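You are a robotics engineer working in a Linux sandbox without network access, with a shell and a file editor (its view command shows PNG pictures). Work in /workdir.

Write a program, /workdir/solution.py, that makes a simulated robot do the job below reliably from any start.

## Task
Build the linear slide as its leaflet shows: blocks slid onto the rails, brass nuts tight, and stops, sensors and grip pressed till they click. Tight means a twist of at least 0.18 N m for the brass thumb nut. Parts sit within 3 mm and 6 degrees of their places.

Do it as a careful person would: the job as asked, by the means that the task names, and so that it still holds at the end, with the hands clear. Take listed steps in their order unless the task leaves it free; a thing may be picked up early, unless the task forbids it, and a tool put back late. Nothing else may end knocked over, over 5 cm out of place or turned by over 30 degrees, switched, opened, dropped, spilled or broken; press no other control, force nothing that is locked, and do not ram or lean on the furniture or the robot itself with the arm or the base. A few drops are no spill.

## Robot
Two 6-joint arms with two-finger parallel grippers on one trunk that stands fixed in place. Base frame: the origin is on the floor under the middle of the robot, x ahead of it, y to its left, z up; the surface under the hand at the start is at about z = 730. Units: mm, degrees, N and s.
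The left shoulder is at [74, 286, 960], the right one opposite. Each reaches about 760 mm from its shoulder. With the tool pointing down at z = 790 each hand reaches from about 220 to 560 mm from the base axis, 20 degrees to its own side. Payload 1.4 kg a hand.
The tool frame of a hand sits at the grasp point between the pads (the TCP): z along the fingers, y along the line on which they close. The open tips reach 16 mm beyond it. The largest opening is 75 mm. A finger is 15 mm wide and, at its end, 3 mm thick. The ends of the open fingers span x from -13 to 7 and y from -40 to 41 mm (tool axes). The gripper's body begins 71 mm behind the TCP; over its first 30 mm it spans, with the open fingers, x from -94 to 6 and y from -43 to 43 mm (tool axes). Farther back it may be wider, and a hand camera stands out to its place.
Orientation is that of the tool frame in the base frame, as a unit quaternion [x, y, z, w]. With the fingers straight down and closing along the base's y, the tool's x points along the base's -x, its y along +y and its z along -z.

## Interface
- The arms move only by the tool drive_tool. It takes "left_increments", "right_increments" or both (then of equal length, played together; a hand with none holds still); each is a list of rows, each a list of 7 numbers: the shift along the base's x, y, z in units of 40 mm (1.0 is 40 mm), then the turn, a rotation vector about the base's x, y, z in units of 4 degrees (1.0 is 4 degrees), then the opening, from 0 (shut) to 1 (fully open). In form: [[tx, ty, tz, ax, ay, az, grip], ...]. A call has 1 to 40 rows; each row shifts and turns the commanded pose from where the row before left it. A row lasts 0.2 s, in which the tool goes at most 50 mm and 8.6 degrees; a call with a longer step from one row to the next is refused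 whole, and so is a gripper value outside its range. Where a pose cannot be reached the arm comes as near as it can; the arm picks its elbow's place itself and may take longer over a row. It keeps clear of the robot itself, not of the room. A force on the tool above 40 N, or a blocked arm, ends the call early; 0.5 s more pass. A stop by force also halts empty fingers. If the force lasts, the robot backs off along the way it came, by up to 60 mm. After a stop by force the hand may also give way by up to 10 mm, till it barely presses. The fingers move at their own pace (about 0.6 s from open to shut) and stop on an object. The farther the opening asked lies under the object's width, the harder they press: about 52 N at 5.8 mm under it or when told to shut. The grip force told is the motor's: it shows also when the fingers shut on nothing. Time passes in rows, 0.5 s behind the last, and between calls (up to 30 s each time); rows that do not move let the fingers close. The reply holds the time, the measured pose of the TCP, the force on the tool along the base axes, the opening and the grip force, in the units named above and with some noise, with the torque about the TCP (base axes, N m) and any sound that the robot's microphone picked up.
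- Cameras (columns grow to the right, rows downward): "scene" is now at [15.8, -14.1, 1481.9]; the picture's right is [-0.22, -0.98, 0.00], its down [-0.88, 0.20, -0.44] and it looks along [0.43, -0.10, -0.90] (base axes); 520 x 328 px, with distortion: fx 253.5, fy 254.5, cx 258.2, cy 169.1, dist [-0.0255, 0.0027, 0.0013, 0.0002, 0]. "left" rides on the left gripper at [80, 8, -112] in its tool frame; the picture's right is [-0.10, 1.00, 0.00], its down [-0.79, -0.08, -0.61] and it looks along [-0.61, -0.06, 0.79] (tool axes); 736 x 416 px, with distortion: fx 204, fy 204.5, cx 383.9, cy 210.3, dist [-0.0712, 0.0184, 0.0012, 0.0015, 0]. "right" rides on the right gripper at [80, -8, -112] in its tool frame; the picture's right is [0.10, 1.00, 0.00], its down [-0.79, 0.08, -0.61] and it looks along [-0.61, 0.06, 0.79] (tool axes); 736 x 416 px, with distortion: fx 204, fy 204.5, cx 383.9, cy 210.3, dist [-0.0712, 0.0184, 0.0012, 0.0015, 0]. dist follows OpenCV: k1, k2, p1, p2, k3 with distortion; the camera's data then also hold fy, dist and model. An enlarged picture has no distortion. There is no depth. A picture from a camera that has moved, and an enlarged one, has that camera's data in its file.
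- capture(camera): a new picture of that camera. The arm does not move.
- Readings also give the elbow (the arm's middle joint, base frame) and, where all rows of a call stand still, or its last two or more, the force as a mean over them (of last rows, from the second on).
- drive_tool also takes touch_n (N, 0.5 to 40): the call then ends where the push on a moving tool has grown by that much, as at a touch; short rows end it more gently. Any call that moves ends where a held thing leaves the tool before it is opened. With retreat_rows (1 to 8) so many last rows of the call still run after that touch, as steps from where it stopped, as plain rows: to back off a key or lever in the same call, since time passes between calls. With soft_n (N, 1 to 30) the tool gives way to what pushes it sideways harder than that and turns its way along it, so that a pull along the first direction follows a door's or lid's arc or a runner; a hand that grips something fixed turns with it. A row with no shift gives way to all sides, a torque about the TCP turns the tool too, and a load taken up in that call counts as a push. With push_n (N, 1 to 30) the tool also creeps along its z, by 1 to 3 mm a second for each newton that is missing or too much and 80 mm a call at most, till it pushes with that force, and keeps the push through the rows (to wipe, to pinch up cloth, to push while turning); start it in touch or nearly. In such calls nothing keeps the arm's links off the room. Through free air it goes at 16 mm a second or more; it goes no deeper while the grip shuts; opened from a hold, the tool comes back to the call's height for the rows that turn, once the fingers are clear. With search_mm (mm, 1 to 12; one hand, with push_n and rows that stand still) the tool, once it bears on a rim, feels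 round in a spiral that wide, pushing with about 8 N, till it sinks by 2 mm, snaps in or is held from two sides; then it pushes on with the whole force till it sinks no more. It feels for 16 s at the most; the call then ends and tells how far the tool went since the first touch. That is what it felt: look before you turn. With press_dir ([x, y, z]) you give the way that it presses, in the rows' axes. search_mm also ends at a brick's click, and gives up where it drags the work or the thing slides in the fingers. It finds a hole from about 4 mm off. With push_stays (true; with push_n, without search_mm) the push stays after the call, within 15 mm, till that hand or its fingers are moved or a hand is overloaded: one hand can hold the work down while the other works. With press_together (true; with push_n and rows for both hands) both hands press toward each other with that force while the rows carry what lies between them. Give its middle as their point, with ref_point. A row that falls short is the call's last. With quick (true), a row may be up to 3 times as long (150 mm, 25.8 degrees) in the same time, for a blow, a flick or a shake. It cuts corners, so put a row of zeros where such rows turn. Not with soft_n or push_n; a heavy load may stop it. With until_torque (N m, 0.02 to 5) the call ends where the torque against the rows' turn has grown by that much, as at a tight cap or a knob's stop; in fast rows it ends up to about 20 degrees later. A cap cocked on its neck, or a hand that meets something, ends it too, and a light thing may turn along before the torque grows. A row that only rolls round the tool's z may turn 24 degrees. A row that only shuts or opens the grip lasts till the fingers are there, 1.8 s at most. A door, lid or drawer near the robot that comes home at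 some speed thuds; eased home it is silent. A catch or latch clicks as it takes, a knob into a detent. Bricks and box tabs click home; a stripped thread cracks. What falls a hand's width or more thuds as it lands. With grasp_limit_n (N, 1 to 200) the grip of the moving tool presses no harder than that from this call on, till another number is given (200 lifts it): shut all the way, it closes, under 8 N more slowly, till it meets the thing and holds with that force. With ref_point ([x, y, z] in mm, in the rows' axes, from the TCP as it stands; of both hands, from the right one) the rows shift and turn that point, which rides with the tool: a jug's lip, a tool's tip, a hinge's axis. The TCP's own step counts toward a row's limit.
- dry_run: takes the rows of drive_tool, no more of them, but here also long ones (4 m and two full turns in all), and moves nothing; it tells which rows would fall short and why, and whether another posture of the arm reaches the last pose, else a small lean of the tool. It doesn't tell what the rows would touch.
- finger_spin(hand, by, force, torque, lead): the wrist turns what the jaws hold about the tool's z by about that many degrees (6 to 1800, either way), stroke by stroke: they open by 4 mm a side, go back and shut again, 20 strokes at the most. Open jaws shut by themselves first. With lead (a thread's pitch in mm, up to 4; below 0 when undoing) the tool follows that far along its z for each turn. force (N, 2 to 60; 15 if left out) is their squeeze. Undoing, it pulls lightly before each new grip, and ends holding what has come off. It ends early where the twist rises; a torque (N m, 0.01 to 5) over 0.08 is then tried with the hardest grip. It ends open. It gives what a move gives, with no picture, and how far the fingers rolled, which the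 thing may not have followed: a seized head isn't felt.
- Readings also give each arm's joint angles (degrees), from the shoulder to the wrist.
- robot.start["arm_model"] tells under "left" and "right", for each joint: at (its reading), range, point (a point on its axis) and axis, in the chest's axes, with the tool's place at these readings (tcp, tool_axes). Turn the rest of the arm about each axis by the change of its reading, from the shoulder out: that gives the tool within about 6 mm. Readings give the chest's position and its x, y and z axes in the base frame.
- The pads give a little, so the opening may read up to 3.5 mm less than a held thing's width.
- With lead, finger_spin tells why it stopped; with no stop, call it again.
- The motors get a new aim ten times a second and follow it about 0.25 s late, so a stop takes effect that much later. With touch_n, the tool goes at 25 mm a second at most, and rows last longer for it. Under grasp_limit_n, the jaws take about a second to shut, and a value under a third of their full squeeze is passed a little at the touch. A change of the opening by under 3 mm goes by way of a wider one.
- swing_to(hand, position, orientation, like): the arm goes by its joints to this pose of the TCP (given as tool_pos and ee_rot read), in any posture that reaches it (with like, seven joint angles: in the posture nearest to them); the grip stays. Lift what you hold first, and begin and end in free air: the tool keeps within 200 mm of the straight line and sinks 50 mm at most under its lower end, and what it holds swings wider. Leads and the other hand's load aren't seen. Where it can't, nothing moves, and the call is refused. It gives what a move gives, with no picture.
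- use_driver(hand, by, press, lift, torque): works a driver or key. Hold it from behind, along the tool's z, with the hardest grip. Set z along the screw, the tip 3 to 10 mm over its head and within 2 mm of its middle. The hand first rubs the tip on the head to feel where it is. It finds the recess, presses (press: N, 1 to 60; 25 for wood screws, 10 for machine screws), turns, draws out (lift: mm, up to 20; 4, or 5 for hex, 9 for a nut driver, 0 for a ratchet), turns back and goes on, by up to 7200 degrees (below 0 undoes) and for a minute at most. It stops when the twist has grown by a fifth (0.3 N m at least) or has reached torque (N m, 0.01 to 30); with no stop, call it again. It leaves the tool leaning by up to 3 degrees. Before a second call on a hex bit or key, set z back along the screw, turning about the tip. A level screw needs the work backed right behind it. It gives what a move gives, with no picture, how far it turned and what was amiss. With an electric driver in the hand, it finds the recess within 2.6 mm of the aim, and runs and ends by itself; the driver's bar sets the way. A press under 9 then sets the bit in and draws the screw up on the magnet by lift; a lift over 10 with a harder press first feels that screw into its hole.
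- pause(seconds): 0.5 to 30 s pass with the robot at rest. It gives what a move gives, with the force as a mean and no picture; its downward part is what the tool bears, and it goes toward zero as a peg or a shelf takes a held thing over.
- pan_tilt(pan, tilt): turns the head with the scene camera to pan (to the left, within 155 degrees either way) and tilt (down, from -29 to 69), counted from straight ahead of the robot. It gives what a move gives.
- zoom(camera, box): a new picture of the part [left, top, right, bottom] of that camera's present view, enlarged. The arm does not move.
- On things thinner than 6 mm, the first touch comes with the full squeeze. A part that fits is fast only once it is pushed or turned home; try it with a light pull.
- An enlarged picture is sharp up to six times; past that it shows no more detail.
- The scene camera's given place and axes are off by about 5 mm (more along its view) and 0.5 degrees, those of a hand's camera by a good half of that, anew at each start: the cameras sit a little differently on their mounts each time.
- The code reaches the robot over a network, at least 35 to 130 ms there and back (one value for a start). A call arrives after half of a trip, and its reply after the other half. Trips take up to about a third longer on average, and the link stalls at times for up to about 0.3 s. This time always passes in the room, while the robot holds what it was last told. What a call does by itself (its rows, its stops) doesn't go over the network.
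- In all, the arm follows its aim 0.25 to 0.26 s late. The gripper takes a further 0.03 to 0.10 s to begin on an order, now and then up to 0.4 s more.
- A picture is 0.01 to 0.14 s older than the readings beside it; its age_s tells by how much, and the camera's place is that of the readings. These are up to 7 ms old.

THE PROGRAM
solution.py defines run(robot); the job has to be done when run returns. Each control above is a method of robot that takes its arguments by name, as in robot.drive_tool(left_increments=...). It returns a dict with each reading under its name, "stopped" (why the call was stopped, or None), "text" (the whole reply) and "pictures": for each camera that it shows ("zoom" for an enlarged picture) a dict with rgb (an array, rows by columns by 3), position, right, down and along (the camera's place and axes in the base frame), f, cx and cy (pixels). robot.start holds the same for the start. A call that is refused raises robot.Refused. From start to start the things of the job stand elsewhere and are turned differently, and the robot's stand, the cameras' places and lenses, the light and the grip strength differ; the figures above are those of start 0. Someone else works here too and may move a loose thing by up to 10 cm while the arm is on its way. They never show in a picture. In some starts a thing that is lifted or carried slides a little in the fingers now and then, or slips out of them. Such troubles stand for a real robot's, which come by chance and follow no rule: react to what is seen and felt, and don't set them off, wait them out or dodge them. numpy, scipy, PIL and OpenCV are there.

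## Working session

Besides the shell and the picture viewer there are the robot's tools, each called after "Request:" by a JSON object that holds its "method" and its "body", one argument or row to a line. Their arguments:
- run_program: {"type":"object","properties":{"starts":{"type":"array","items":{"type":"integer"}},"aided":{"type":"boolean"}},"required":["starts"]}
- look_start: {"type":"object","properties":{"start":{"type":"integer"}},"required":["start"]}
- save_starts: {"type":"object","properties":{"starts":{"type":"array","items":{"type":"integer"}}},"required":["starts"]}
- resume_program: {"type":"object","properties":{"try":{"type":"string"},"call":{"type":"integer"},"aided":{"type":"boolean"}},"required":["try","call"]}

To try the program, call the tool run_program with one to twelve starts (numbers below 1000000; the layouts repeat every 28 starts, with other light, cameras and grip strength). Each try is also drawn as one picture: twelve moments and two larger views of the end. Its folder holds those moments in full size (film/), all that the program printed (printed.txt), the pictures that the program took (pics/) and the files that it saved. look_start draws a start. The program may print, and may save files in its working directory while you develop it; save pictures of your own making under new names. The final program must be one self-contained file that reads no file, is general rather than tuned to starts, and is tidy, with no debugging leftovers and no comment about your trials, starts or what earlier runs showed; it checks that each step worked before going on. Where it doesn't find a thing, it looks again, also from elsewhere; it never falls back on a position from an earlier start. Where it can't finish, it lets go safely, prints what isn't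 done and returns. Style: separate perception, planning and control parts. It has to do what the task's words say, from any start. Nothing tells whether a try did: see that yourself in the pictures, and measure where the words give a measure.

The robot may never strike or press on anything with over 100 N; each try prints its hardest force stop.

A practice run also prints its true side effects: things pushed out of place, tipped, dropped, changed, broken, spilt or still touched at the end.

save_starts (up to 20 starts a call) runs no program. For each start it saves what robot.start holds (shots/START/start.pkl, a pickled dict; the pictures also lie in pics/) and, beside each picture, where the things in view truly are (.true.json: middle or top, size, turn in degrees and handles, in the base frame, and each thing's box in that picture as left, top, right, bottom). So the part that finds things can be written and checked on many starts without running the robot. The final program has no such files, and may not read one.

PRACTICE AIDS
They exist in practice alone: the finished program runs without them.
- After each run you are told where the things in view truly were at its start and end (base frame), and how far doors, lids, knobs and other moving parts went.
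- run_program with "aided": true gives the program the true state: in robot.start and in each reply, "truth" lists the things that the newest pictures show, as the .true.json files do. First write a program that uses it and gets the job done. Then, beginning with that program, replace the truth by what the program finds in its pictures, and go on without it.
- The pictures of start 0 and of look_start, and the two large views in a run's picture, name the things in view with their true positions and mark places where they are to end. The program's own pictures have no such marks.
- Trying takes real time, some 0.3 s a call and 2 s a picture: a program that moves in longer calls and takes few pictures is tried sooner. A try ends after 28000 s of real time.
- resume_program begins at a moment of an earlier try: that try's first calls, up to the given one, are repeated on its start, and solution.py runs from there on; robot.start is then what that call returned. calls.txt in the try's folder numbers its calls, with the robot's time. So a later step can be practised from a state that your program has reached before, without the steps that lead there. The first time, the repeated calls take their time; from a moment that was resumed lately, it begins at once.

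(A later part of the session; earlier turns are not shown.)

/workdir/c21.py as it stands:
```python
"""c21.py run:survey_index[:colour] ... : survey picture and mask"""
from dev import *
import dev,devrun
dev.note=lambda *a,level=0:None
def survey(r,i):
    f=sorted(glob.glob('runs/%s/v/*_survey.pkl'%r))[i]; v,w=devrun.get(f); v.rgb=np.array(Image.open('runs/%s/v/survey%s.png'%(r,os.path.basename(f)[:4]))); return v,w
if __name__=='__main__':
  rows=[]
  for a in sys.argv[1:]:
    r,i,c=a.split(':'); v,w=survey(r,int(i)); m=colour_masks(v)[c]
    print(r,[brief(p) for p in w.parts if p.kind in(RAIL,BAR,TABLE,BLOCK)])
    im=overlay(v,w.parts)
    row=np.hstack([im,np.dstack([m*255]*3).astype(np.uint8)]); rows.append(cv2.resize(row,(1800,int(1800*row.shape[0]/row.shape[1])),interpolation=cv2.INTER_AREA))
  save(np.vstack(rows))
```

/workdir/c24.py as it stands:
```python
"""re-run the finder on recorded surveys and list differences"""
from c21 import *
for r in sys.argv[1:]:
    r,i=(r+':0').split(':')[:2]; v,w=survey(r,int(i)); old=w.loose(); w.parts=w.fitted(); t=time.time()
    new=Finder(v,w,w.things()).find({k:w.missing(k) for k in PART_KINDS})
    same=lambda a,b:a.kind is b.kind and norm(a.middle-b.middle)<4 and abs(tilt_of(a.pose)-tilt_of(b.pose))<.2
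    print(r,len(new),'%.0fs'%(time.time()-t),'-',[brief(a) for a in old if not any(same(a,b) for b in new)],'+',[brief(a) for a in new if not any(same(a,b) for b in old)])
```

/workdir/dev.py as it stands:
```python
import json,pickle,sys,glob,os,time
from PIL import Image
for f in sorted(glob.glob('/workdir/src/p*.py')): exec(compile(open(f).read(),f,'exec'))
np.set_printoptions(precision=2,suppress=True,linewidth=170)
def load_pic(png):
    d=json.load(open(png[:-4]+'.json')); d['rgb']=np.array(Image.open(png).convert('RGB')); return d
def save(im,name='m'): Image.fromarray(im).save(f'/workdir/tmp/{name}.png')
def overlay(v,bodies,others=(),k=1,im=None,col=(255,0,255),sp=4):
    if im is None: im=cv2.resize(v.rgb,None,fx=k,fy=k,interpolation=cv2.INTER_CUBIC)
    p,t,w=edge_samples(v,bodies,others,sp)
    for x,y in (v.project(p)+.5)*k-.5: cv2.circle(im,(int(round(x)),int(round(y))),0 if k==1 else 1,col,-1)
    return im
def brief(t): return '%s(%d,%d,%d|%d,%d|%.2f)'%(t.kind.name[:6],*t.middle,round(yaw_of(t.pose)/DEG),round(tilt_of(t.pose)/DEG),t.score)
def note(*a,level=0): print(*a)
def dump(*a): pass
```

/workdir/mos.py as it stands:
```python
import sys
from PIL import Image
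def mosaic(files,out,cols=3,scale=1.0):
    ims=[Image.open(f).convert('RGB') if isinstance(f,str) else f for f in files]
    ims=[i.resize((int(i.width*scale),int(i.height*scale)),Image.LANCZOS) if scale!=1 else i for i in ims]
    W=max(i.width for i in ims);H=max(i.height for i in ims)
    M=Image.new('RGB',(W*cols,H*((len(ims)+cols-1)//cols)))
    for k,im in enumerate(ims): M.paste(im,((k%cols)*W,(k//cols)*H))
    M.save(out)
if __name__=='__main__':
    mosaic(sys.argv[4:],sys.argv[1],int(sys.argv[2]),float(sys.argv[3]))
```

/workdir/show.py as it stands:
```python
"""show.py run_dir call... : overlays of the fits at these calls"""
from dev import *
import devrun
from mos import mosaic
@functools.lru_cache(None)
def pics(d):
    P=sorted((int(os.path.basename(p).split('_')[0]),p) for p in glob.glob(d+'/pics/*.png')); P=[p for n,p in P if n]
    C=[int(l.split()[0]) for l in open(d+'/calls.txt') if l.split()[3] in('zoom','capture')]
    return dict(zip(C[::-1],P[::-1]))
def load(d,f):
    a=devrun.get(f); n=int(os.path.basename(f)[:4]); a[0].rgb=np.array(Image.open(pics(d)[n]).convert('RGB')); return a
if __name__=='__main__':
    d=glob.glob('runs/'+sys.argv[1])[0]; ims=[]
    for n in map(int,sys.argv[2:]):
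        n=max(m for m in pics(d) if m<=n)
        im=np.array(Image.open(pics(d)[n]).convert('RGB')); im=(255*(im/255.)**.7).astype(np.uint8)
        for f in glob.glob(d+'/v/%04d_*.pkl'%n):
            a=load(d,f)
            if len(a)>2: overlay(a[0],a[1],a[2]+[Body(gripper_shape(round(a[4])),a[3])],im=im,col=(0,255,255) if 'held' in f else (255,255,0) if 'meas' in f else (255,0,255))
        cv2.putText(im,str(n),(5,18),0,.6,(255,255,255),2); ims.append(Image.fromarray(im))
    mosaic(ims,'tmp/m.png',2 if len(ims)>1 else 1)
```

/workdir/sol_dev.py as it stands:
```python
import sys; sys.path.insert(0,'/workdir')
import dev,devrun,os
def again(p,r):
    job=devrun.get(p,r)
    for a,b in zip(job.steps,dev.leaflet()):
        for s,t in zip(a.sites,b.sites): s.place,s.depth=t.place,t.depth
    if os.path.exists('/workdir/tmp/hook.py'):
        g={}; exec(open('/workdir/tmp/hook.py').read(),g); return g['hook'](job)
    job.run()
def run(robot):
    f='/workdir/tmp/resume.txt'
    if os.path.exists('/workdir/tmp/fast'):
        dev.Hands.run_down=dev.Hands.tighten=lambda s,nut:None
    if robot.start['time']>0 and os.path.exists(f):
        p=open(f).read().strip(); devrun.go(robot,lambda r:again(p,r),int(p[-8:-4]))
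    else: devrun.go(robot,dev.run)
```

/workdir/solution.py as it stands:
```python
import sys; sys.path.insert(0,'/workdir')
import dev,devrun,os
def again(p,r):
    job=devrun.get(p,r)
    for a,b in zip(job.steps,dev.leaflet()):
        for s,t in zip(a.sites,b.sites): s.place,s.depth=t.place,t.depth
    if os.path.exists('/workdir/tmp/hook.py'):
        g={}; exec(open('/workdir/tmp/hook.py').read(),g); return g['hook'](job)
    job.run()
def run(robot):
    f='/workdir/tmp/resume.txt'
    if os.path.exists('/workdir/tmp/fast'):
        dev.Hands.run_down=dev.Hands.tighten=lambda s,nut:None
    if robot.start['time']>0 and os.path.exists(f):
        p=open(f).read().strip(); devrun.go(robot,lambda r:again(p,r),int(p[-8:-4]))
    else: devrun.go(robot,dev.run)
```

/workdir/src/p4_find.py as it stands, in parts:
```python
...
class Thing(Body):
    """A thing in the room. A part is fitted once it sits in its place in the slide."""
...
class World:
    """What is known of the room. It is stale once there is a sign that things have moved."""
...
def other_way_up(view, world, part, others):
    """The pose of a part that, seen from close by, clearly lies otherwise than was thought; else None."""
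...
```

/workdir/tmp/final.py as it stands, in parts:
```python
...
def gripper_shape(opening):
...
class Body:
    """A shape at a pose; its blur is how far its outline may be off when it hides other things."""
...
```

```bash
cd /workdir && echo "World.misses=[];World.stale=False" >> dev.py; (./P c24.py 037_start24 037_start25 037_start27 037_start28 037_start29 037_start31 037_start33:-1 031_start15 > tmp/o0 &  ./P c24.py 037_start32 037_start33 037_start34 037_start35 037_start37 037_start38 031_start26 031_start13 > tmp/o1; wait); cat tmp/o0 tmp/o1; cat c22.py c20.py
```

```text
037_start24 19 6s - [] + []
037_start25 19 6s - [] + []
037_start27 18 12s - [] + []
037_start28 16 10s - [] + []
037_start29 16 11s - [] + []
037_start31 19 5s - [] + []
037_start33 5 4s - ['nut(275,-102,737|0,0|0.77)'] + ['nut(275,-104,740|54,41|0.91)']
031_start15 16 9s - [] + []
037_start32 19 7s - [] + []
037_start33 16 8s - [] + []
037_start34 19 5s - [] + []
037_start35 19 6s - [] + []
037_start37 19 6s - [] + []
037_start38 18 7s - [] + []
031_start26 19 6s - [] + []
031_start13 16 12s - [] + []
"""replay of hand searches: c22.py run state_call call..."""
from dev import *
import dev,devrun,show
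def handview(r,state,n):
    d='runs/'+r; job=devrun.get(d+'/v/state%04d.pkl'%state); p=show.pics(d)[n]; v=View(load_pic(p))
    arm=next(a for a in job.hands.arms if a.hand in os.path.basename(p))
    arm.arrive(arm.kinematics.inverse(v.told@inv(arm.told_mount))[0]); arm.width=75; v.pose=arm.pose@arm.mount
    return job,arm,v
def loud():
    r0,m0=Finder._refined,Finder._explain
    def r(s,c,g):
        t=r0(s,c,g); print('   guess',brief(g),'->',brief(t),'match %.2f %.2f'%s._match(c,t.kind,t.pose,0)[:2]); return t
    def e(s,c,p,k):
        if len(p)>150: print('  blob',c,len(p),s.view.on_level([p.mean(0)],MAT_Z+14)[0])
        return m0(s,c,p,k)
    Finder._refined,Finder._explain=r,e
if __name__=='__main__':
    loud()
    for n in map(int,sys.argv[3:]):
        job,arm,v=handview(sys.argv[1],int(sys.argv[2]),n); job.eyes.search(arm,v)
    print(job.world.outline[:,0].round().tolist())
from dev import *
import dev,devrun,show,json
dev.note=lambda *a,level=0:None
for r in sys.argv[1:]:
    d='runs/'+r; L=[l.split('|',1)[1].split() for l in open(d+'/log.txt') if l[:2]=='0|']
    want=False; T=0;N=0
    for l in L:
        if len(l)<4: continue
        if l[2]=='see' and l[3] in('nut','stop','grip','blue','yellow','block') and (l[4]=='1' or l[5]=='1') and l[0]!=want:
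            want=l[0]; f=d+'/v/%04d_see.pkl'%int(l[0])
            v,things,others,at,width=show.load(d,f); p=things[0]
            if len(p.kind.rests)==1: continue
            w=World(); w.bed=next(t for t in others if t.kind is BED); w.holder=next((t for t in others if t.kind is HOLDER),None); w.parts=[t for t in others if t.kind in PART_KINDS]
            t=time.time(); o=other_way_up(v,w,p,[Body(gripper_shape(round(width)),at,1.5)]+others); T+=time.time()-t;N+=1
            if o is not None: print(r,l[0],' '.join(l[3:7]),brief(p),'->',brief(Thing(p.kind,o)),'%.1fs'%(time.time()-t))
    print(r,N,'%.0fs'%T)
```

```bash
cd /workdir && cat > tmp/a.py <<'E'
from dev import *
import dev,devrun,show
dev.note=lambda *a,level=0:None
NUT.rests=NUT.rests[:3]
def test(d,n):
    f=d+'/v/%04d_see.pkl'%n
    v,things,others,at,width=show.load(d,f); p=things[0]
    w=World(); w.bed=next(t for t in others if t.kind is BED); w.holder=next((t for t in others if t.kind is HOLDER),None); w.parts=[t for t in others if t.kind in PART_KINDS]
    w.misses=[p.middle]
    t=time.time(); o=other_way_up(v,w,p,[Body(gripper_shape(round(width)),at,1.5)]+others)
    print(d,n,brief(p),'->',o is not None and brief(Thing(p.kind,o)),'%.1fs'%(time.time()-t),flush=True)
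for d in sorted(glob.glob('runs/037_start*')):
    k=0
    for l in open(d+'/log.txt'):
        if 'is not where it was seen' in l and k<3: k+=1; test(d,int(l[2:].split()[0]))
E
./P tmp/a.py
```

```text
runs/037_start24 63 rail(332,37,738|-106,5|1.00) -> False 0.1sTraceback (most recent call last):
  File "/workdir/tmp/a.py", line 15, in <module>
    if 'is not where it was seen' in l and k<3: k+=1; test(d,int(l[2:].split()[0]))
                                                      ~~~~^^^^^^^^^^^^^^^^^^^^^^^^^
  File "/workdir/tmp/a.py", line 8, in test
    w=World(); w.bed=next(t for t in others if t.kind is BED); w.holder=next((t for t in others if t.kind is HOLDER),None); w.parts=[t for t in others if t.kind in PART_KINDS]
                     ~~~~^^^^^^^^^^^^^^^^^^^^^^^^^^^^^^^^^^^^
StopIteration
```

```bash
cd /workdir && sed -i 's/    w=World(); w.bed=next(t for/    if p.kind is BED: return\n    w=World(); w.bed=next(t for/' tmp/a.py && ./P tmp/a.py
```

```text
runs/037_start24 63 rail(332,37,738|-106,5|1.00) -> False 0.1s
runs/037_start24 431 stop(448,-157,761|15,0|1.00) -> False 5.3s
runs/037_start25 28 rail(280,136,739|-88,1|1.00) -> False 0.1s
runs/037_start27 57 rail(196,104,737|90,1|1.00) -> False 0.1s
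runs/037_start28 801 nut(207,-154,737|30,0|1.00) -> False 2.7s
runs/037_start33 374 stop(391,-163,758|15,1|1.00) -> stop(404,-161,738|180,180|1.00) 0.8s
runs/037_start33 738 nut(277,-103,739|-62,2|1.00) -> nut(276,-104,740|-4,39|1.00) 3.2s
runs/037_start33 743 nut(275,-102,737|-105,3|1.00) -> nut(273,-105,740|-10,37|1.00) 3.6s
runs/037_start35 852 nut(678,-284,737|-120,0|1.00) -> False 0.8s
runs/037_start35 869 nut(678,-283,737|0,0|1.00) -> False 1.1s
runs/037_start37 90 block(524,-306,741|25,0|1.00) -> False 14.8s
runs/037_start38 810 nut(294,315,742|66,89|1.00) -> False 3.2s
```

```bash
cd /workdir && sed -i 's/dev.Hands.run_down=dev.Hands.tighten=lambda/dev.Hands.run_down=dev.Hands.slacken=dev.Hands.tighten=lambda/' sol_dev.py && cp sol_dev.py solution.py && touch tmp/fast
```

```text
(no output)
```

Request:
{"method": "run_program", "body": {
  "starts": [24,27,33,35,39,40,41,42,43,44,45,46]
}}

```text
start 24: the program ran to its end; ended at 1023 s after 801 calls; force stops 0; side effects: none; picture: runs/038_start24/film.png
truly, at the start (base frame, mm): slide bed middle [455.0, 78.0, 742.0], turned -90.0 degrees; slide rail middle [326.0, 44.0, 737.0], turned -94.0 degrees; slide rail middle [247.0, 109.0, 737.0], turned 103.0 degrees; runner block middle [488.0, -137.0, 751.0], turned -93.0 degrees; runner block middle [515.0, -217.0, 751.0], turned -114.0 degrees; runner block middle [669.0, -221.0, 751.0], turned 101.0 degrees; runner block middle [504.0, -304.0, 751.0], turned -3.0 degrees; slide table middle [475.0, 396.0, 748.0], turned -127.0 degrees; white scale bar middle [294.0, 309.0, 737.0], turned 56.0 degrees; brass thumb nut middle [316.0, -104.0, 737.0], turned 173.0 degrees; red end stop middle [280.0, -148.0, 749.0], turned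 -4.0 degrees; brass thumb nut middle [454.0, -203.0, 737.0], turned 66.0 degrees; red end stop middle [436.0, -157.0, 749.0], turned 92.0 degrees; brass thumb nut middle [236.0, -95.0, 737.0], turned -148.0 degrees; red end stop middle [612.0, -177.0, 749.0], turned 104.0 degrees; brass thumb nut middle [312.0, -194.0, 737.0], turned -4.0 degrees
truly, at the end (base frame, mm): slide bed middle [455.0, 78.0, 742.0], turned -90.0 degrees; slide rail middle [419.0, 78.0, 751.0], turned -90.0 degrees; slide rail middle [491.0, 78.0, 751.0], turned 90.0 degrees; runner block middle [491.0, 107.0, 767.0], turned -90.0 degrees; runner block middle [419.0, 107.0, 767.0], turned -90.0 degrees; runner block middle [420.0, 50.0, 767.0], turned 90.0 degrees; runner block middle [491.0, 50.0, 767.0], turned 90.0 degrees; slide table middle [456.0, 79.0, 786.0], turned -90.0 degrees; white scale bar middle [383.0, 78.0, 751.0], turned -90.0 degrees; brass thumb nut middle [491.0, 107.0, 789.0], turned 111.0 degrees; red end stop middle [491.0, 164.0, 755.0], turned 41.0 degrees; brass thumb nut middle [420.0, 50.0, 789.0], turned 22.0 degrees; red end stop middle [491.0, -8.0, 755.0], turned 108.0 degrees; brass thumb nut middle [491.0, 50.0, 789.0], turned 168.0 degrees; red end stop middle [419.0, -8.0, 755.0], turned 105.0 degrees; brass thumb nut middle [419.0, 107.0, 789.0], turned -48.0 degrees
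The slide is built.
calls 801 sim 1023 real 1419

start 27: the program ran to its end; ended at 1079 s after 778 calls; force stops 0; side effects: none; picture: runs/038_start27/film.png
truly, at the start (base frame, mm): slide bed middle [405.0, 128.0, 742.0], turned -90.0 degrees; slide rail middle [266.0, 131.0, 737.0], turned -90.0 degrees; slide rail middle [200.0, 101.0, 737.0], turned -96.0 degrees; runner block middle [493.0, -91.0, 751.0], turned -67.0 degrees; runner block middle [555.0, -226.0, 751.0], turned -39.0 degrees; runner block middle [460.0, -172.0, 751.0], turned -63.0 degrees; runner block middle [614.0, -150.0, 751.0], turned -25.0 degrees; slide table middle [569.0, 463.0, 748.0], turned 43.0 degrees; white scale bar middle [275.0, 368.0, 737.0], turned -79.0 degrees; brass thumb nut middle [215.0, -100.0, 737.0], turned -105.0 degrees; red end stop middle [377.0, -161.0, 749.0], turned -53.0 degrees; brass thumb nut middle [188.0, -159.0, 737.0], turned -83.0 degrees; red end stop middle [429.0, -100.0, 749.0], turned -47.0 degrees; brass thumb nut middle [246.0, -203.0, 737.0], turned 110.0 degrees; red end stop middle [277.0, -59.0, 749.0], turned 30.0 degrees; brass thumb nut middle [277.0, -11.0, 737.0], turned 172.0 degrees
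truly, at the end (base frame, mm): slide bed middle [405.0, 128.0, 742.0], turned -90.0 degrees; slide rail middle [441.0, 128.0, 751.0], turned -90.0 degrees; slide rail middle [369.0, 128.0, 751.0], turned -90.0 degrees; runner block middle [441.0, 156.0, 767.0], turned -91.0 degrees; runner block middle [441.0, 99.0, 767.0], turned 90.0 degrees; runner block middle [369.0, 156.0, 767.0], turned -91.0 degrees; runner block middle [370.0, 99.0, 767.0], turned 90.0 degrees; slide table middle [406.0, 127.0, 786.0], turned -90.0 degrees; white scale bar middle [333.0, 128.0, 751.0], turned -90.0 degrees; brass thumb nut middle [369.0, 156.0, 789.0], turned 89.0 degrees; red end stop middle [369.0, 214.0, 755.0], turned -8.0 degrees; brass thumb nut middle [370.0, 99.0, 789.0], turned -128.0 degrees; red end stop middle [441.0, 42.0, 755.0], turned -32.0 degrees; brass thumb nut middle [441.0, 99.0, 789.0], turned 67.0 degrees; red end stop middle [441.0, 214.0, 755.0], turned 75.0 degrees; brass thumb nut middle [441.0, 156.0, 789.0], turned 127.0 degrees
The slide is built.
calls 778 sim 1079 real 1367

start 33: the program ran to its end; ended at 1029 s after 755 calls; force stops 0; side effects: none; picture: runs/038_start33/film.png
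truly, at the start (base frame, mm): slide bed middle [405.0, 28.0, 742.0], turned -90.0 degrees; slide rail middle [257.0, 1.0, 737.0], turned 88.0 degrees; slide rail middle [217.0, 36.0, 737.0], turned -91.0 degrees; runner block middle [498.0, -191.0, 751.0], turned -78.0 degrees; runner block middle [589.0, -285.0, 751.0], turned 59.0 degrees; runner block middle [409.0, -255.0, 751.0], turned 102.0 degrees; runner block middle [410.0, -341.0, 751.0], turned -78.0 degrees; slide table middle [261.0, 273.0, 748.0], turned 80.0 degrees; white scale bar middle [330.0, 429.0, 737.0], turned -9.0 degrees; brass thumb nut middle [185.0, -129.0, 737.0], turned 138.0 degrees; red end stop middle [484.0, -370.0, 749.0], turned 12.0 degrees; brass thumb nut middle [224.0, -237.0, 737.0], turned 10.0 degrees; red end stop middle [259.0, -163.0, 749.0], turned -177.0 degrees; brass thumb nut middle [194.0, -322.0, 737.0], turned -39.0 degrees; red end stop middle [173.0, -7.0, 749.0], turned 114.0 degrees; brass thumb nut middle [246.0, -305.0, 737.0], turned -118.0 degrees
truly, at the end (base frame, mm): slide bed middle [405.0, 28.0, 742.0], turned -90.0 degrees; slide rail middle [441.0, 28.0, 751.0], turned 90.0 degrees; slide rail middle [369.0, 28.0, 751.0], turned -90.0 degrees; runner block middle [370.0, 0.0, 767.0], turned -90.0 degrees; runner block middle [441.0, 55.0, 767.0], turned 90.0 degrees; runner block middle [369.0, 56.0, 767.0], turned -91.0 degrees; runner block middle [441.0, -1.0, 767.0], turned 90.0 degrees; slide table middle [406.0, 27.0, 786.0], turned 90.0 degrees; white scale bar middle [333.0, 28.0, 751.0], turned -90.0 degrees; brass thumb nut middle [369.0, 56.0, 789.0], turned 93.0 degrees; red end stop middle [441.0, -58.0, 755.0], turned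 56.0 degrees; brass thumb nut middle [441.0, -1.0, 789.0], turned -125.0 degrees; red end stop middle [441.0, 114.0, 755.0], turned -132.0 degrees; brass thumb nut middle [370.0, 0.0, 789.0], turned -38.0 degrees; red end stop middle [369.0, 114.0, 755.0], turned -81.0 degrees; brass thumb nut middle [441.0, 55.0, 789.0], turned 152.0 degrees
The slide is built.
calls 755 sim 1029 real 1317

start 35: the program ran to its end; ended at 1132 s after 840 calls; force stops 0; side effects: none; picture: runs/038_start35/film.png
truly, at the start (base frame, mm): slide bed middle [470.0, -83.0, 742.0], turned 88.0 degrees; slide rail middle [334.0, 24.0, 737.0], turned -91.0 degrees; slide rail middle [231.0, -1.0, 737.0], turned -94.0 degrees; runner block middle [732.0, -407.0, 751.0], turned -141.0 degrees; runner block middle [269.0, -387.0, 751.0], turned 128.0 degrees; runner block middle [532.0, -427.0, 751.0], turned 24.0 degrees; runner block middle [450.0, -417.0, 751.0], turned -99.0 degrees; slide table middle [629.0, 284.0, 748.0], turned -73.0 degrees; white scale bar middle [430.0, 241.0, 737.0], turned 106.0 degrees; brass thumb nut middle [665.0, -298.0, 737.0], turned 106.0 degrees; red end stop middle [284.0, -441.0, 749.0], turned -119.0 degrees; brass thumb nut middle [266.0, -196.0, 737.0], turned 130.0 degrees; red end stop middle [429.0, -306.0, 749.0], turned 72.0 degrees; brass thumb nut middle [329.0, -247.0, 737.0], turned -135.0 degrees; red end stop middle [516.0, -297.0, 749.0], turned -59.0 degrees; brass thumb nut middle [590.0, -302.0, 737.0], turned -110.0 degrees
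truly, at the end (base frame, mm): slide bed middle [470.0, -83.0, 742.0], turned 88.0 degrees; slide rail middle [434.0, -81.0, 751.0], turned -92.0 degrees; slide rail middle [506.0, -84.0, 751.0], turned -92.0 degrees; runner block middle [433.0, -110.0, 767.0], turned -93.0 degrees; runner block middle [435.0, -54.0, 767.0], turned -92.0 degrees; runner block middle [507.0, -56.0, 767.0], turned 88.0 degrees; runner block middle [505.0, -113.0, 767.0], turned 87.0 degrees; slide table middle [469.0, -82.0, 786.0], turned -92.0 degrees; white scale bar middle [542.0, -85.0, 751.0], turned 88.0 degrees; brass thumb nut middle [433.0, -110.0, 789.0], turned -166.0 degrees; red end stop middle [431.0, -168.0, 755.0], turned 174.0 degrees; brass thumb nut middle [505.0, -113.0, 789.0], turned 9.0 degrees; red end stop middle [509.0, 2.0, 755.0], turned 131.0 degrees; brass thumb nut middle [507.0, -56.0, 789.0], turned 164.0 degrees; red end stop middle [503.0, -170.0, 755.0], turned -46.0 degrees; brass thumb nut middle [435.0, -54.0, 789.0], turned 159.0 degrees
The slide is built.
calls 840 sim 1132 real 1429

start 39: the program ran to its end; ended at 1029 s after 759 calls; force stops 0; side effects: none; picture: runs/038_start39/film.png
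truly, at the start (base frame, mm): slide bed middle [505.0, 128.0, 742.0], turned -90.0 degrees; slide rail middle [380.0, 111.0, 737.0], turned -96.0 degrees; slide rail middle [317.0, 136.0, 737.0], turned -91.0 degrees; runner block middle [713.0, -144.0, 751.0], turned -11.0 degrees; runner block middle [541.0, -281.0, 751.0], turned -46.0 degrees; runner block middle [365.0, -137.0, 751.0], turned 87.0 degrees; runner block middle [693.0, -264.0, 751.0], turned -132.0 degrees; slide table middle [684.0, 468.0, 748.0], turned 24.0 degrees; white scale bar middle [342.0, 535.0, 737.0], turned 171.0 degrees; brass thumb nut middle [289.0, -147.0, 737.0], turned -67.0 degrees; red end stop middle [268.0, 51.0, 749.0], turned 21.0 degrees; brass thumb nut middle [330.0, 4.0, 737.0], turned -90.0 degrees; red end stop middle [602.0, -122.0, 749.0], turned -118.0 degrees; brass thumb nut middle [279.0, -36.0, 737.0], turned -47.0 degrees; red end stop middle [597.0, -177.0, 749.0], turned -94.0 degrees; brass thumb nut middle [485.0, -154.0, 737.0], turned 123.0 degrees
truly, at the end (base frame, mm): slide bed middle [505.0, 128.0, 742.0], turned -90.0 degrees; slide rail middle [469.0, 128.0, 751.0], turned -90.0 degrees; slide rail middle [541.0, 128.0, 751.0], turned -90.0 degrees; runner block middle [469.0, 101.0, 767.0], turned -91.0 degrees; runner block middle [542.0, 100.0, 767.0], turned 89.0 degrees; runner block middle [542.0, 157.0, 767.0], turned 90.0 degrees; runner block middle [470.0, 157.0, 767.0], turned -90.0 degrees; slide table middle [506.0, 128.0, 786.0], turned -91.0 degrees; white scale bar middle [433.0, 128.0, 751.0], turned -90.0 degrees; brass thumb nut middle [542.0, 100.0, 789.0], turned -82.0 degrees; red end stop middle [541.0, 214.0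, 755.0], turned 64.0 degrees; brass thumb nut middle [542.0, 157.0, 789.0], turned -120.0 degrees; red end stop middle [469.0, 42.0, 755.0], turned -74.0 degrees; brass thumb nut middle [470.0, 157.0, 789.0], turned -106.0 degrees; red end stop middle [469.0, 214.0, 755.0], turned -48.0 degrees; brass thumb nut middle [469.0, 101.0, 789.0], turned 49.0 degrees
The slide is built.
calls 759 sim 1029 real 1287

start 40: the program ran to its end; ended at 1234 s after 719 calls; force stops 0; side effects: none; picture: runs/038_start40/film.png
truly, at the start (base frame, mm): slide bed middle [505.0, 128.0, 742.0], turned -90.0 degrees; slide rail middle [377.0, 194.0, 737.0], turned -94.0 degrees; slide rail middle [319.0, 188.0, 737.0], turned -93.0 degrees; runner block middle [628.0, -93.0, 751.0], turned 83.0 degrees; runner block middle [678.0, -210.0, 751.0], turned -74.0 degrees; runner block middle [540.0, -113.0, 751.0], turned 62.0 degrees; runner block middle [508.0, -212.0, 751.0], turned -96.0 degrees; slide table middle [524.0, 402.0, 748.0], turned 1.0 degrees; white scale bar middle [422.0, 507.0, 737.0], turned -15.0 degrees; brass thumb nut middle [347.0, -126.0, 737.0], turned -37.0 degrees; red end stop middle [628.0, 110.0, 749.0], turned 38.0 degrees; brass thumb nut middle [302.0, -175.0, 737.0], turned -164.0 degrees; red end stop middle [361.0, -68.0, 749.0], turned 37.0 degrees; brass thumb nut middle [333.0, 5.0, 737.0], turned 25.0 degrees; red end stop middle [585.0, -246.0, 749.0], turned -116.0 degrees; brass thumb nut middle [283.0, -119.0, 737.0], turned -41.0 degrees
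truly, at the end (base frame, mm): slide bed middle [505.0, 128.0, 742.0], turned -90.0 degrees; slide rail middle [541.0, 128.0, 751.0], turned -90.0 degrees; slide rail middle [512.0, 125.0, 751.0], turned -91.0 degrees; runner block middle [628.0, -93.0, 751.0], turned 83.0 degrees; runner block middle [678.0, -210.0, 751.0], turned -74.0 degrees; runner block middle [540.0, -113.0, 751.0], turned 62.0 degrees; runner block middle [508.0, -212.0, 751.0], turned -96.0 degrees; slide table middle [524.0, 402.0, 748.0], turned 1.0 degrees; white scale bar middle [422.0, 507.0, 737.0], turned -15.0 degrees; brass thumb nut middle [347.0, -126.0, 737.0], turned -37.0 degrees; red end stop middle [628.0, 110.0, 749.0], turned 38.0 degrees; brass thumb nut middle [302.0, -175.0, 737.0], turned -164.0 degrees; red end stop middle [361.0, -68.0, 749.0], turned 37.0 degrees; brass thumb nut middle [333.0, 5.0, 737.0], turned 25.0 degrees; red end stop middle [585.0, -246.0, 749.0], turned -116.0 degrees; brass thumb nut middle [283.0, -119.0, 737.0], turned -41.0 degrees
Stopped: could not find a rail
Not done: rails, blocks, stops, table, nuts, grip, sensors, scale bar
calls 719 sim 1234 real 1250

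start 41: the program ran to its end; ended at 1274 s after 895 calls; force stops 0; side effects: none; picture: runs/038_start41/film.png
truly, at the start (base frame, mm): slide bed middle [405.0, -72.0, 742.0], turned -90.0 degrees; slide rail middle [185.0, -133.0, 737.0], turned 87.0 degrees; slide rail middle [230.0, -12.0, 737.0], turned -87.0 degrees; runner block middle [536.0, -476.0, 751.0], turned 143.0 degrees; runner block middle [521.0, -392.0, 751.0], turned 0.0 degrees; runner block middle [398.0, -294.0, 751.0], turned 98.0 degrees; runner block middle [186.0, -358.0, 751.0], turned -103.0 degrees; slide table middle [518.0, 279.0, 748.0], turned -95.0 degrees; white scale bar middle [351.0, 182.0, 737.0], turned -25.0 degrees; brass thumb nut middle [184.0, -295.0, 737.0], turned -169.0 degrees; red end stop middle [260.0, -254.0, 749.0], turned -137.0 degrees; brass thumb nut middle [253.0, -363.0, 737.0], turned -177.0 degrees; red end stop middle [453.0, -315.0, 749.0], turned -86.0 degrees; brass thumb nut middle [281.0, -421.0, 737.0], turned 113.0 degrees; red end stop middle [426.0, -400.0, 749.0], turned 93.0 degrees; brass thumb nut middle [224.0, -427.0, 737.0], turned 2.0 degrees
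truly, at the end (base frame, mm): slide bed middle [405.0, -72.0, 742.0], turned -90.0 degrees; slide rail middle [369.0, -72.0, 751.0], turned 90.0 degrees; slide rail middle [441.0, -72.0, 751.0], turned -90.0 degrees; runner block middle [441.0, -100.0, 767.0], turned -90.0 degrees; runner block middle [441.0, -44.0, 767.0], turned 90.0 degrees; runner block middle [369.0, -44.0, 767.0], turned -90.0 degrees; runner block middle [370.0, -101.0, 767.0], turned -90.0 degrees; slide table middle [406.0, -72.0, 786.0], turned -90.0 degrees; white scale bar middle [332.0, -72.0, 751.0], turned -90.0 degrees; brass thumb nut middle [370.0, -101.0, 789.0], turned 162.0 degrees; red end stop middle [369.0, -158.0, 755.0], turned 178.0 degrees; brass thumb nut middle [441.0, -100.0, 789.0], turned -163.0 degrees; red end stop middle [441.0, -158.0, 755.0], turned -70.0 degrees; brass thumb nut middle [441.0, -44.0, 789.0], turned 114.0 degrees; red end stop middle [441.0, 14.0, 755.0], turned 151.0 degrees; brass thumb nut middle [369.0, -44.0, 789.0], turned -102.0 degrees
The slide is built.
calls 895 sim 1274 real 1574

start 42: the program ran to its end; ended at 1201 s after 918 calls; force stops 0; side effects: none; picture: runs/038_start42/film.png
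truly, at the start (base frame, mm): slide bed middle [505.0, 28.0, 742.0], turned -90.0 degrees; slide rail middle [388.0, 47.0, 737.0], turned -88.0 degrees; slide rail middle [286.0, 11.0, 737.0], turned -86.0 degrees; runner block middle [603.0, -366.0, 751.0], turned -173.0 degrees; runner block middle [574.0, -233.0, 751.0], turned 141.0 degrees; runner block middle [713.0, -238.0, 751.0], turned 40.0 degrees; runner block middle [500.0, -323.0, 751.0], turned 58.0 degrees; slide table middle [559.0, 381.0, 748.0], turned 139.0 degrees; white scale bar middle [353.0, 391.0, 737.0], turned -66.0 degrees; brass thumb nut middle [358.0, -212.0, 737.0], turned 167.0 degrees; red end stop middle [290.0, -173.0, 749.0], turned 63.0 degrees; brass thumb nut middle [272.0, -297.0, 737.0], turned 82.0 degrees; red end stop middle [552.0, -195.0, 742.0], turned -43.0 degrees; brass thumb nut middle [379.0, -280.0, 737.0], turned 91.0 degrees; red end stop middle [309.0, -245.0, 749.0], turned 92.0 degrees; brass thumb nut middle [323.0, -331.0, 737.0], turned -31.0 degrees
truly, at the end (base frame, mm): slide bed middle [505.0, 28.0, 742.0], turned -90.0 degrees; slide rail middle [469.0, 28.0, 751.0], turned -90.0 degrees; slide rail middle [541.0, 28.0, 751.0], turned -90.0 degrees; runner block middle [541.0, 0.0, 767.0], turned -90.0 degrees; runner block middle [469.0, 56.0, 767.0], turned -90.0 degrees; runner block middle [470.0, -1.0, 767.0], turned 90.0 degrees; runner block middle [541.0, 57.0, 767.0], turned 90.0 degrees; slide table middle [506.0, 28.0, 786.0], turned 90.0 degrees; white scale bar middle [432.0, 28.0, 751.0], turned -90.0 degrees; brass thumb nut middle [541.0, 57.0, 789.0], turned 137.0 degrees; red end stop middle [541.0, -58.0, 755.0], turned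 33.0 degrees; brass thumb nut middle [541.0, 0.0, 789.0], turned 69.0 degrees; red end stop middle [469.0, -58.0, 755.0], turned 12.0 degrees; brass thumb nut middle [469.0, 56.0, 789.0], turned 77.0 degrees; red end stop middle [469.0, 114.0, 755.0], turned 92.0 degrees; brass thumb nut middle [470.0, -1.0, 789.0], turned -26.0 degrees
The slide is built.
calls 918 sim 1201 real 1575

start 43: the program ran to its end; ended at 1232 s after 884 calls; force stops 0; side effects: none; picture: runs/038_start43/film.png
truly, at the start (base frame, mm): slide bed middle [405.0, -22.0, 742.0], turned -90.0 degrees; slide rail middle [285.0, -24.0, 737.0], turned -88.0 degrees; slide rail middle [205.0, -10.0, 737.0], turned -105.0 degrees; runner block middle [245.0, -286.0, 751.0], turned -69.0 degrees; runner block middle [572.0, -268.0, 751.0], turned -5.0 degrees; runner block middle [209.0, -170.0, 751.0], turned -149.0 degrees; runner block middle [416.0, -344.0, 751.0], turned 36.0 degrees; slide table middle [518.0, 279.0, 748.0], turned -16.0 degrees; white scale bar middle [366.0, 243.0, 737.0], turned -54.0 degrees; brass thumb nut middle [485.0, -247.0, 737.0], turned -180.0 degrees; red end stop middle [274.0, -195.0, 749.0], turned -167.0 degrees; brass thumb nut middle [438.0, -274.0, 737.0], turned -49.0 degrees; red end stop middle [386.0, -411.0, 749.0], turned 77.0 degrees; brass thumb nut middle [177.0, -289.0, 737.0], turned -99.0 degrees; red end stop middle [375.0, -239.0, 749.0], turned 22.0 degrees; brass thumb nut middle [206.0, -366.0, 737.0], turned 25.0 degrees
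truly, at the end (base frame, mm): slide bed middle [405.0, -22.0, 742.0], turned -90.0 degrees; slide rail middle [441.0, -22.0, 751.0], turned -90.0 degrees; slide rail middle [369.0, -22.0, 751.0], turned -90.0 degrees; runner block middle [441.0, -51.0, 767.0], turned 90.0 degrees; runner block middle [370.0, -51.0, 767.0], turned -90.0 degrees; runner block middle [369.0, 7.0, 767.0], turned 89.0 degrees; runner block middle [441.0, 7.0, 767.0], turned 90.0 degrees; slide table middle [406.0, -22.0, 786.0], turned -90.0 degrees; white scale bar middle [333.0, -22.0, 751.0], turned -90.0 degrees; brass thumb nut middle [441.0, -51.0, 789.0], turned 166.0 degrees; red end stop middle [369.0, 64.0, 755.0], turned 178.0 degrees; brass thumb nut middle [441.0, 7.0, 789.0], turned -107.0 degrees; red end stop middle [441.0, 64.0, 755.0], turned 152.0 degrees; brass thumb nut middle [370.0, -51.0, 789.0], turned -158.0 degrees; red end stop middle [441.0, -108.0, 755.0], turned 38.0 degrees; brass thumb nut middle [369.0, 7.0, 789.0], turned 70.0 degrees
The slide is built.
calls 884 sim 1232 real 1506

start 44: the program ran to its end; ended at 1072 s after 807 calls; force stops 0; side effects: none; picture: runs/038_start44/film.png
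truly, at the start (base frame, mm): slide bed middle [405.0, 28.0, 742.0], turned -90.0 degrees; slide rail middle [276.0, 48.0, 737.0], turned -92.0 degrees; slide rail middle [216.0, 108.0, 737.0], turned -85.0 degrees; runner block middle [578.0, -292.0, 751.0], turned 180.0 degrees; runner block middle [557.0, -382.0, 751.0], turned 91.0 degrees; runner block middle [408.0, -202.0, 751.0], turned -95.0 degrees; runner block middle [446.0, -305.0, 751.0], turned -87.0 degrees; slide table middle [456.0, 373.0, 748.0], turned 118.0 degrees; white scale bar middle [293.0, 412.0, 737.0], turned -1.0 degrees; brass thumb nut middle [529.0, 91.0, 737.0], turned -50.0 degrees; red end stop middle [176.0, -108.0, 749.0], turned 28.0 degrees; brass thumb nut middle [268.0, -171.0, 737.0], turned 171.0 degrees; red end stop middle [540.0, -110.0, 749.0], turned 178.0 degrees; brass thumb nut middle [191.0, -275.0, 737.0], turned 168.0 degrees; red end stop middle [474.0, -235.0, 749.0], turned -16.0 degrees; brass thumb nut middle [268.0, -121.0, 737.0], turned 120.0 degrees
truly, at the end (base frame, mm): slide bed middle [405.0, 28.0, 742.0], turned -90.0 degrees; slide rail middle [441.0, 28.0, 751.0], turned -90.0 degrees; slide rail middle [369.0, 28.0, 751.0], turned -90.0 degrees; runner block middle [369.0, -1.0, 767.0], turned -90.0 degrees; runner block middle [369.0, 56.0, 767.0], turned -91.0 degrees; runner block middle [441.0, 56.0, 767.0], turned -91.0 degrees; runner block middle [441.0, 0.0, 767.0], turned 89.0 degrees; slide table middle [406.0, 27.0, 786.0], turned 90.0 degrees; white scale bar middle [333.0, 28.0, 751.0], turned -90.0 degrees; brass thumb nut middle [369.0, 56.0, 789.0], turned -110.0 degrees; red end stop middle [369.0, -58.0, 755.0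], turned -47.0 degrees; brass thumb nut middle [441.0, 0.0, 789.0], turned 112.0 degrees; red end stop middle [369.0, 114.0, 755.0], turned 164.0 degrees; brass thumb nut middle [369.0, -1.0, 789.0], turned 124.0 degrees; red end stop middle [441.0, 114.0, 755.0], turned 30.0 degrees; brass thumb nut middle [441.0, 56.0, 789.0], turned 61.0 degrees
The slide is built.
calls 807 sim 1072 real 1351

start 45: the program ran to its end; ended at 1098 s after 855 calls; force stops 0; side effects: none; picture: runs/038_start45/film.png
truly, at the start (base frame, mm): slide bed middle [505.0, -22.0, 742.0], turned -90.0 degrees; slide rail middle [357.0, -28.0, 737.0], turned -86.0 degrees; slide rail middle [286.0, -59.0, 737.0], turned -80.0 degrees; runner block middle [599.0, -268.0, 751.0], turned -152.0 degrees; runner block middle [573.0, -335.0, 751.0], turned -1.0 degrees; runner block middle [504.0, -256.0, 751.0], turned -121.0 degrees; runner block middle [499.0, -366.0, 751.0], turned 95.0 degrees; slide table middle [624.0, 306.0, 748.0], turned 104.0 degrees; white scale bar middle [397.0, 198.0, 737.0], turned 16.0 degrees; brass thumb nut middle [731.0, -291.0, 737.0], turned 106.0 degrees; red end stop middle [298.0, -345.0, 749.0], turned 142.0 degrees; brass thumb nut middle [352.0, -283.0, 737.0], turned 119.0 degrees; red end stop middle [367.0, -350.0, 749.0], turned -116.0 degrees; brass thumb nut middle [333.0, -203.0, 737.0], turned 103.0 degrees; red end stop middle [750.0, -345.0, 749.0], turned -5.0 degrees; brass thumb nut middle [288.0, -282.0, 737.0], turned -119.0 degrees
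truly, at the end (base frame, mm): slide bed middle [505.0, -22.0, 742.0], turned -90.0 degrees; slide rail middle [541.0, -22.0, 751.0], turned -90.0 degrees; slide rail middle [469.0, -22.0, 751.0], turned -90.0 degrees; runner block middle [470.0, 6.0, 767.0], turned -90.0 degrees; runner block middle [541.0, -51.0, 767.0], turned 90.0 degrees; runner block middle [541.0, 7.0, 767.0], turned -90.0 degrees; runner block middle [469.0, -50.0, 767.0], turned -90.0 degrees; slide table middle [506.0, -22.0, 786.0], turned 90.0 degrees; white scale bar middle [433.0, -22.0, 751.0], turned -90.0 degrees; brass thumb nut middle [469.0, -50.0, 789.0], turned 61.0 degrees; red end stop middle [469.0, 64.0, 755.0], turned -99.0 degrees; brass thumb nut middle [541.0, -51.0, 789.0], turned 89.0 degrees; red end stop middle [541.0, -108.0, 755.0], turned -73.0 degrees; brass thumb nut middle [541.0, 7.0, 789.0], turned 89.0 degrees; red end stop middle [469.0, -108.0, 755.0], turned 39.0 degrees; brass thumb nut middle [470.0, 6.0, 789.0], turned 166.0 degrees
The slide is built.
calls 855 sim 1098 real 1373

start 46: the program ran to its end; ended at 1096 s after 820 calls; force stops 0; side effects: none; picture: runs/038_start46/film.png
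truly, at the start (base frame, mm): slide bed middle [505.0, 28.0, 742.0], turned -90.0 degrees; slide rail middle [374.0, -41.0, 737.0], turned 85.0 degrees; slide rail middle [281.0, 73.0, 737.0], turned -93.0 degrees; runner block middle [565.0, -260.0, 751.0], turned -83.0 degrees; runner block middle [577.0, -368.0, 751.0], turned 29.0 degrees; runner block middle [508.0, -212.0, 751.0], turned -91.0 degrees; runner block middle [500.0, -320.0, 751.0], turned 1.0 degrees; slide table middle [557.0, 285.0, 748.0], turned 128.0 degrees; white scale bar middle [385.0, 282.0, 737.0], turned -117.0 degrees; brass thumb nut middle [625.0, -173.0, 737.0], turned 179.0 degrees; red end stop middle [363.0, 94.0, 749.0], turned -95.0 degrees; brass thumb nut middle [356.0, -227.0, 737.0], turned -144.0 degrees; red end stop middle [306.0, -222.0, 749.0], turned -74.0 degrees; brass thumb nut middle [339.0, -335.0, 737.0], turned 171.0 degrees; red end stop middle [279.0, -104.0, 749.0], turned -137.0 degrees; brass thumb nut middle [329.0, -276.0, 737.0], turned -175.0 degrees
truly, at the end (base frame, mm): slide bed middle [505.0, 28.0, 742.0], turned -90.0 degrees; slide rail middle [541.0, 28.0, 751.0], turned 90.0 degrees; slide rail middle [469.0, 28.0, 751.0], turned -90.0 degrees; runner block middle [470.0, -1.0, 767.0], turned 90.0 degrees; runner block middle [542.0, 1.0, 767.0], turned 90.0 degrees; runner block middle [469.0, 56.0, 767.0], turned -90.0 degrees; runner block middle [541.0, 57.0, 767.0], turned 90.0 degrees; slide table middle [506.0, 29.0, 786.0], turned 91.0 degrees; white scale bar middle [432.0, 28.0, 751.0], turned -90.0 degrees; brass thumb nut middle [542.0, 1.0, 789.0], turned 151.0 degrees; red end stop middle [541.0, -58.0, 755.0],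 turned -109.0 degrees; brass thumb nut middle [541.0, 57.0, 789.0], turned -174.0 degrees; red end stop middle [469.0, 114.0, 755.0], turned -74.0 degrees; brass thumb nut middle [469.0, 56.0, 789.0], turned -175.0 degrees; red end stop middle [541.0, 114.0, 755.0], turned -92.0 degrees; brass thumb nut middle [470.0, -1.0, 789.0], turned 125.0 degrees
The slide is built.
calls 820 sim 1096 real 1458
```

```bash
cd /workdir; ./L 038_start40 45 130 | cut -c1-170 | head -90; for d in runs/038_*; do echo $d $(grep -E 'TROUBLE|WAYOUT|RAKE' $d/log.txt | cut -c3- | awk '{$2="";print}' | sed 's/TROUBLE the//' | cut -c1-50 | head -8 | tr '\n' ';'); done
```

```text
47 72 search left []
49 76 RESYNC True [-0.04 -0.13 -0.3 -0.0 0.0 0.1]
52 80 search right []
57 90 search left []
59 95 RESYNC True [0.08 -0.02 -0.3 0. 0.0 0.]
62 100 search right []
64 106 RESYNC True [-0.01 -0.17 0.4 -0.0 -0.1 -0.1]
67 110 search left []
72 118 search right []
77 127 search left []
79 133 RESYNC True [-0.01 -0.04 -0.2 0.0 0.1 0.1]
82 138 search right []
82 138 SITE rail [0. 36. 14.]
82 138 LEG rail(373,195,737|86,0|0.97) left site cost 1.3 hold [0. 0. 11.] y head -94 -90 lean 10 10 [537.84 129.61 744.]
86 149 RESYNC True [0.1 -0.14 -0.08 0.1 0.1 -0.1]
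87 149 see rail 1 1.00 257 [1.93 -1.4 -0.2] [0.0 -0.0 0.2] chi 1
89 152 settle [-0.49 -0.34 -0.4] 2
90 152 see rail 1 1.00 243 [-0.62 -0.0 -0.5] [0.0 0.0 -0.0] chi 1
92 154 settle [-0.33 0.05 -0.9] 2
93 154 see rail 1 0.99 235 [-0.51 -0.2 -0.3] [-0.0 0.0 -0.0] chi 0
93 154 settle [-0.83 -0.23 -1.3] 0
94 156 closed 15.70 16
97 161 RESYNC True [0.16 0. -0.31 0.4 -0.0 -0.1]
98 161 see bed 1 0.91 408 [5.7 -2.23 -1.5] [-0.2 -1.0 -0.] chi 8
98 161 held rail 1.00 214 [-0.12 -0.2 0.3] [0.0 -0.1 0.1]
100 163 see bed 1 0.92 385 [0.06 -0.0 -1.0] [0.0 -0.0 0.1] chi 3
100 163 held rail 1.00 201 [-0.04 -0.0 0.0] [0.0 -0.0 0.]
100 163 offer [-3.96 0.46 -9.8] [0.3 0.3 0.2] across 1.01
101 164 offer [-4.6 1.04 -8.45] [0.5 0.3 0.2] across 1.42
102 166 offer [-4.18 1.86 -9.6] [0.7 0.2 -0.0] across 0.71
103 167 offer [-4.19 1.6 -8.56] [0.7 0.2 -0.0] across 1.02
104 168 offer [-4.2 1.59 -9.62] [0.7 0.2 -0.0] across 0.62
105 169 offer [-4.15 1.62 -8.5] [0.7 0.2 -0.0] across 1.01
106 170 offer [-4.26 1.59 -9.3] [0.7 0.2 -0.0] across 0.80
107 172 offer [-4.46 1.51 -8.5] [0.7 0.3 -0.1] across 1.29
108 173 offer [-4.2 1.5 -9.57] [0.76 0.2 -0.1] across 0.62
109 174 offer [-4.29 1.35 -8.3] [0.7 0.2 -0.1] across 1.16
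110 175 offer [-3.25 1.24 -9.2] [0.7 -0.0 0.1] across 0.27
111 176 offer [-3.17 0.91 -8.2] [0.6 -0.0 0.1] across 0.31
112 176 see bed 1 0.93 385 [0.64 0.1 -0.7] [-0.0 -0.0 0.1] chi 2
112 176 held rail 1.00 201 [0.02 0.0 -0.0] [0.0 0.0 -0.0]
112 176 offer [-2.58 1.16 -8.9] [0.6 -0.1 0.2] across 0.81
115 182 sunk [0.42 -0.35 2.1] 0
116 183 force 6 [1.9, -1.3, 4.7] [0. 2.1 0.24 0.9 -0.04 0.0] [537.9 130.1 755.7]
117 184 sunk [-0.05 0.59 0.6] 2
118 184 see bed 1 0.93 358 [0.28 0.3 0.1] [-0.0 0. 0.0] chi 1
118 184 held rail 1.00 196 [-0.02 -0.0 0.0] [0.0 0.1 -0.0]
118 184 in [-0.38 0.23 0.5] [-0.0 1.1 -0.1]
121 187 see bed 1 0.94 370 [-0.29 0.0 0.3] [-0.0 0.0 0.0] chi 1
121 187 measure rail 1.00 226 [-0.13 0.2 0.7] [-0.0 0.1 -0.1]
121 187 seated rail [-0.21 -0.15 0.7] 0.15
121 187 SITE rail [0. -36. 14.]
runs/038_start24 274 block slipped out of the fingers;
runs/038_start27 50 RAKE rail(201,105,737|84,0|0.91) [34.82 -3.58 ;63 rail did not go where it was pushed;596 nut is not where it was seen;607 nut is not where it was seen;609 RAKE nut(186,-155,737|0,0|0.82) [47.63 27.5 0;
runs/038_start33
runs/038_start35 195 block is not where it was seen;391 stop lies otherwise than it seemed;623 RAKE nut(678,-284,737|0,0|0.77) [ -0.03 -30. ;626 nut lies otherwise than it seemed;627 RAKE nut(670,-283,742|47,90|0.77) [-37.31 -40;630 nut lies otherwise than it seemed;
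runs/038_start39
runs/038_start40 35 rail slipped out of the fingers;166 TROUBLE could not find a rail;212 TROUBLE could not find a rail;258 TROUBLE could not find a rail;304 TROUBLE could not find a rail;350 TROUBLE could not find a rail;396 TROUBLE could not find a rail;442 TROUBLE could not find a rail;
runs/038_start41 62 RAKE rail(186,-137,737|87,0|0.92) [54.93 -2.7 ;303 block is not where it was seen;311 block lies otherwise than it seemed;316 block lies otherwise than it seemed;326 block lies otherwise than it seemed;327 RAKE block(196,-367,760|-82,161|0.99) [ 33.94;331 block lies otherwise than it seemed;
runs/038_start42 37 rail slipped out of the fingers;277 WAYOUT [14. 0. 0.];746 nut slipped out of the fingers;
runs/038_start43 105 block slipped out of the fingers;
runs/038_start44 303 block is not where it was seen;
runs/038_start45
runs/038_start46
```

```bash
cd /workdir && ./L 038_start40 20 47 | cut -c1-170; ls runs/038_start40/v | grep -E 'state|survey' | head; python show.py 038_start40 37 47 57 67
```

```text
20 28 search right []
20 28 SITE rail [0. 36. 14.]
20 28 LEG rail(315,189,737|87,0|0.97) left site cost 1.3 hold [0. 0. 11.] y head -93 -90 lean 10 10 [537.84 129.61 744.]
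22 32 RESYNC True [0.01 -0.41 0. -0.1 -0.0 -0.]
24 38 RESYNC True [0.13 -0.16 -0.0 0.1 0.1 -0.1]
25 38 see rail 1 1.00 266 [3.08 -6.3 2.9] [0.1 -0.6 0.2] chi 6
27 40 settle [-0.66 0.33 1.5] 2
28 40 see rail 1 1.00 242 [-0.53 -0.6 0.1] [-0.0 0.0 -0.0] chi 0
30 43 settle [-0.08 -0.22 0.7] 2
31 43 see rail 1 0.99 234 [-0.29 0.5 -0.2] [-0.0 0.0 0.0] chi 0
31 43 settle [-0.36 0.28 0.4] 0
32 45 closed 15.70 16
35 51 TROUBLE the rail slipped out of the fingers
37 52 search left []
47 72 search left []
0010_survey.pkl
0044_survey.pkl
0128_survey.pkl
0173_survey.pkl
0219_survey.pkl
0265_survey.pkl
0311_survey.pkl
0357_survey.pkl
0403_survey.pkl
0449_survey.pkl
```

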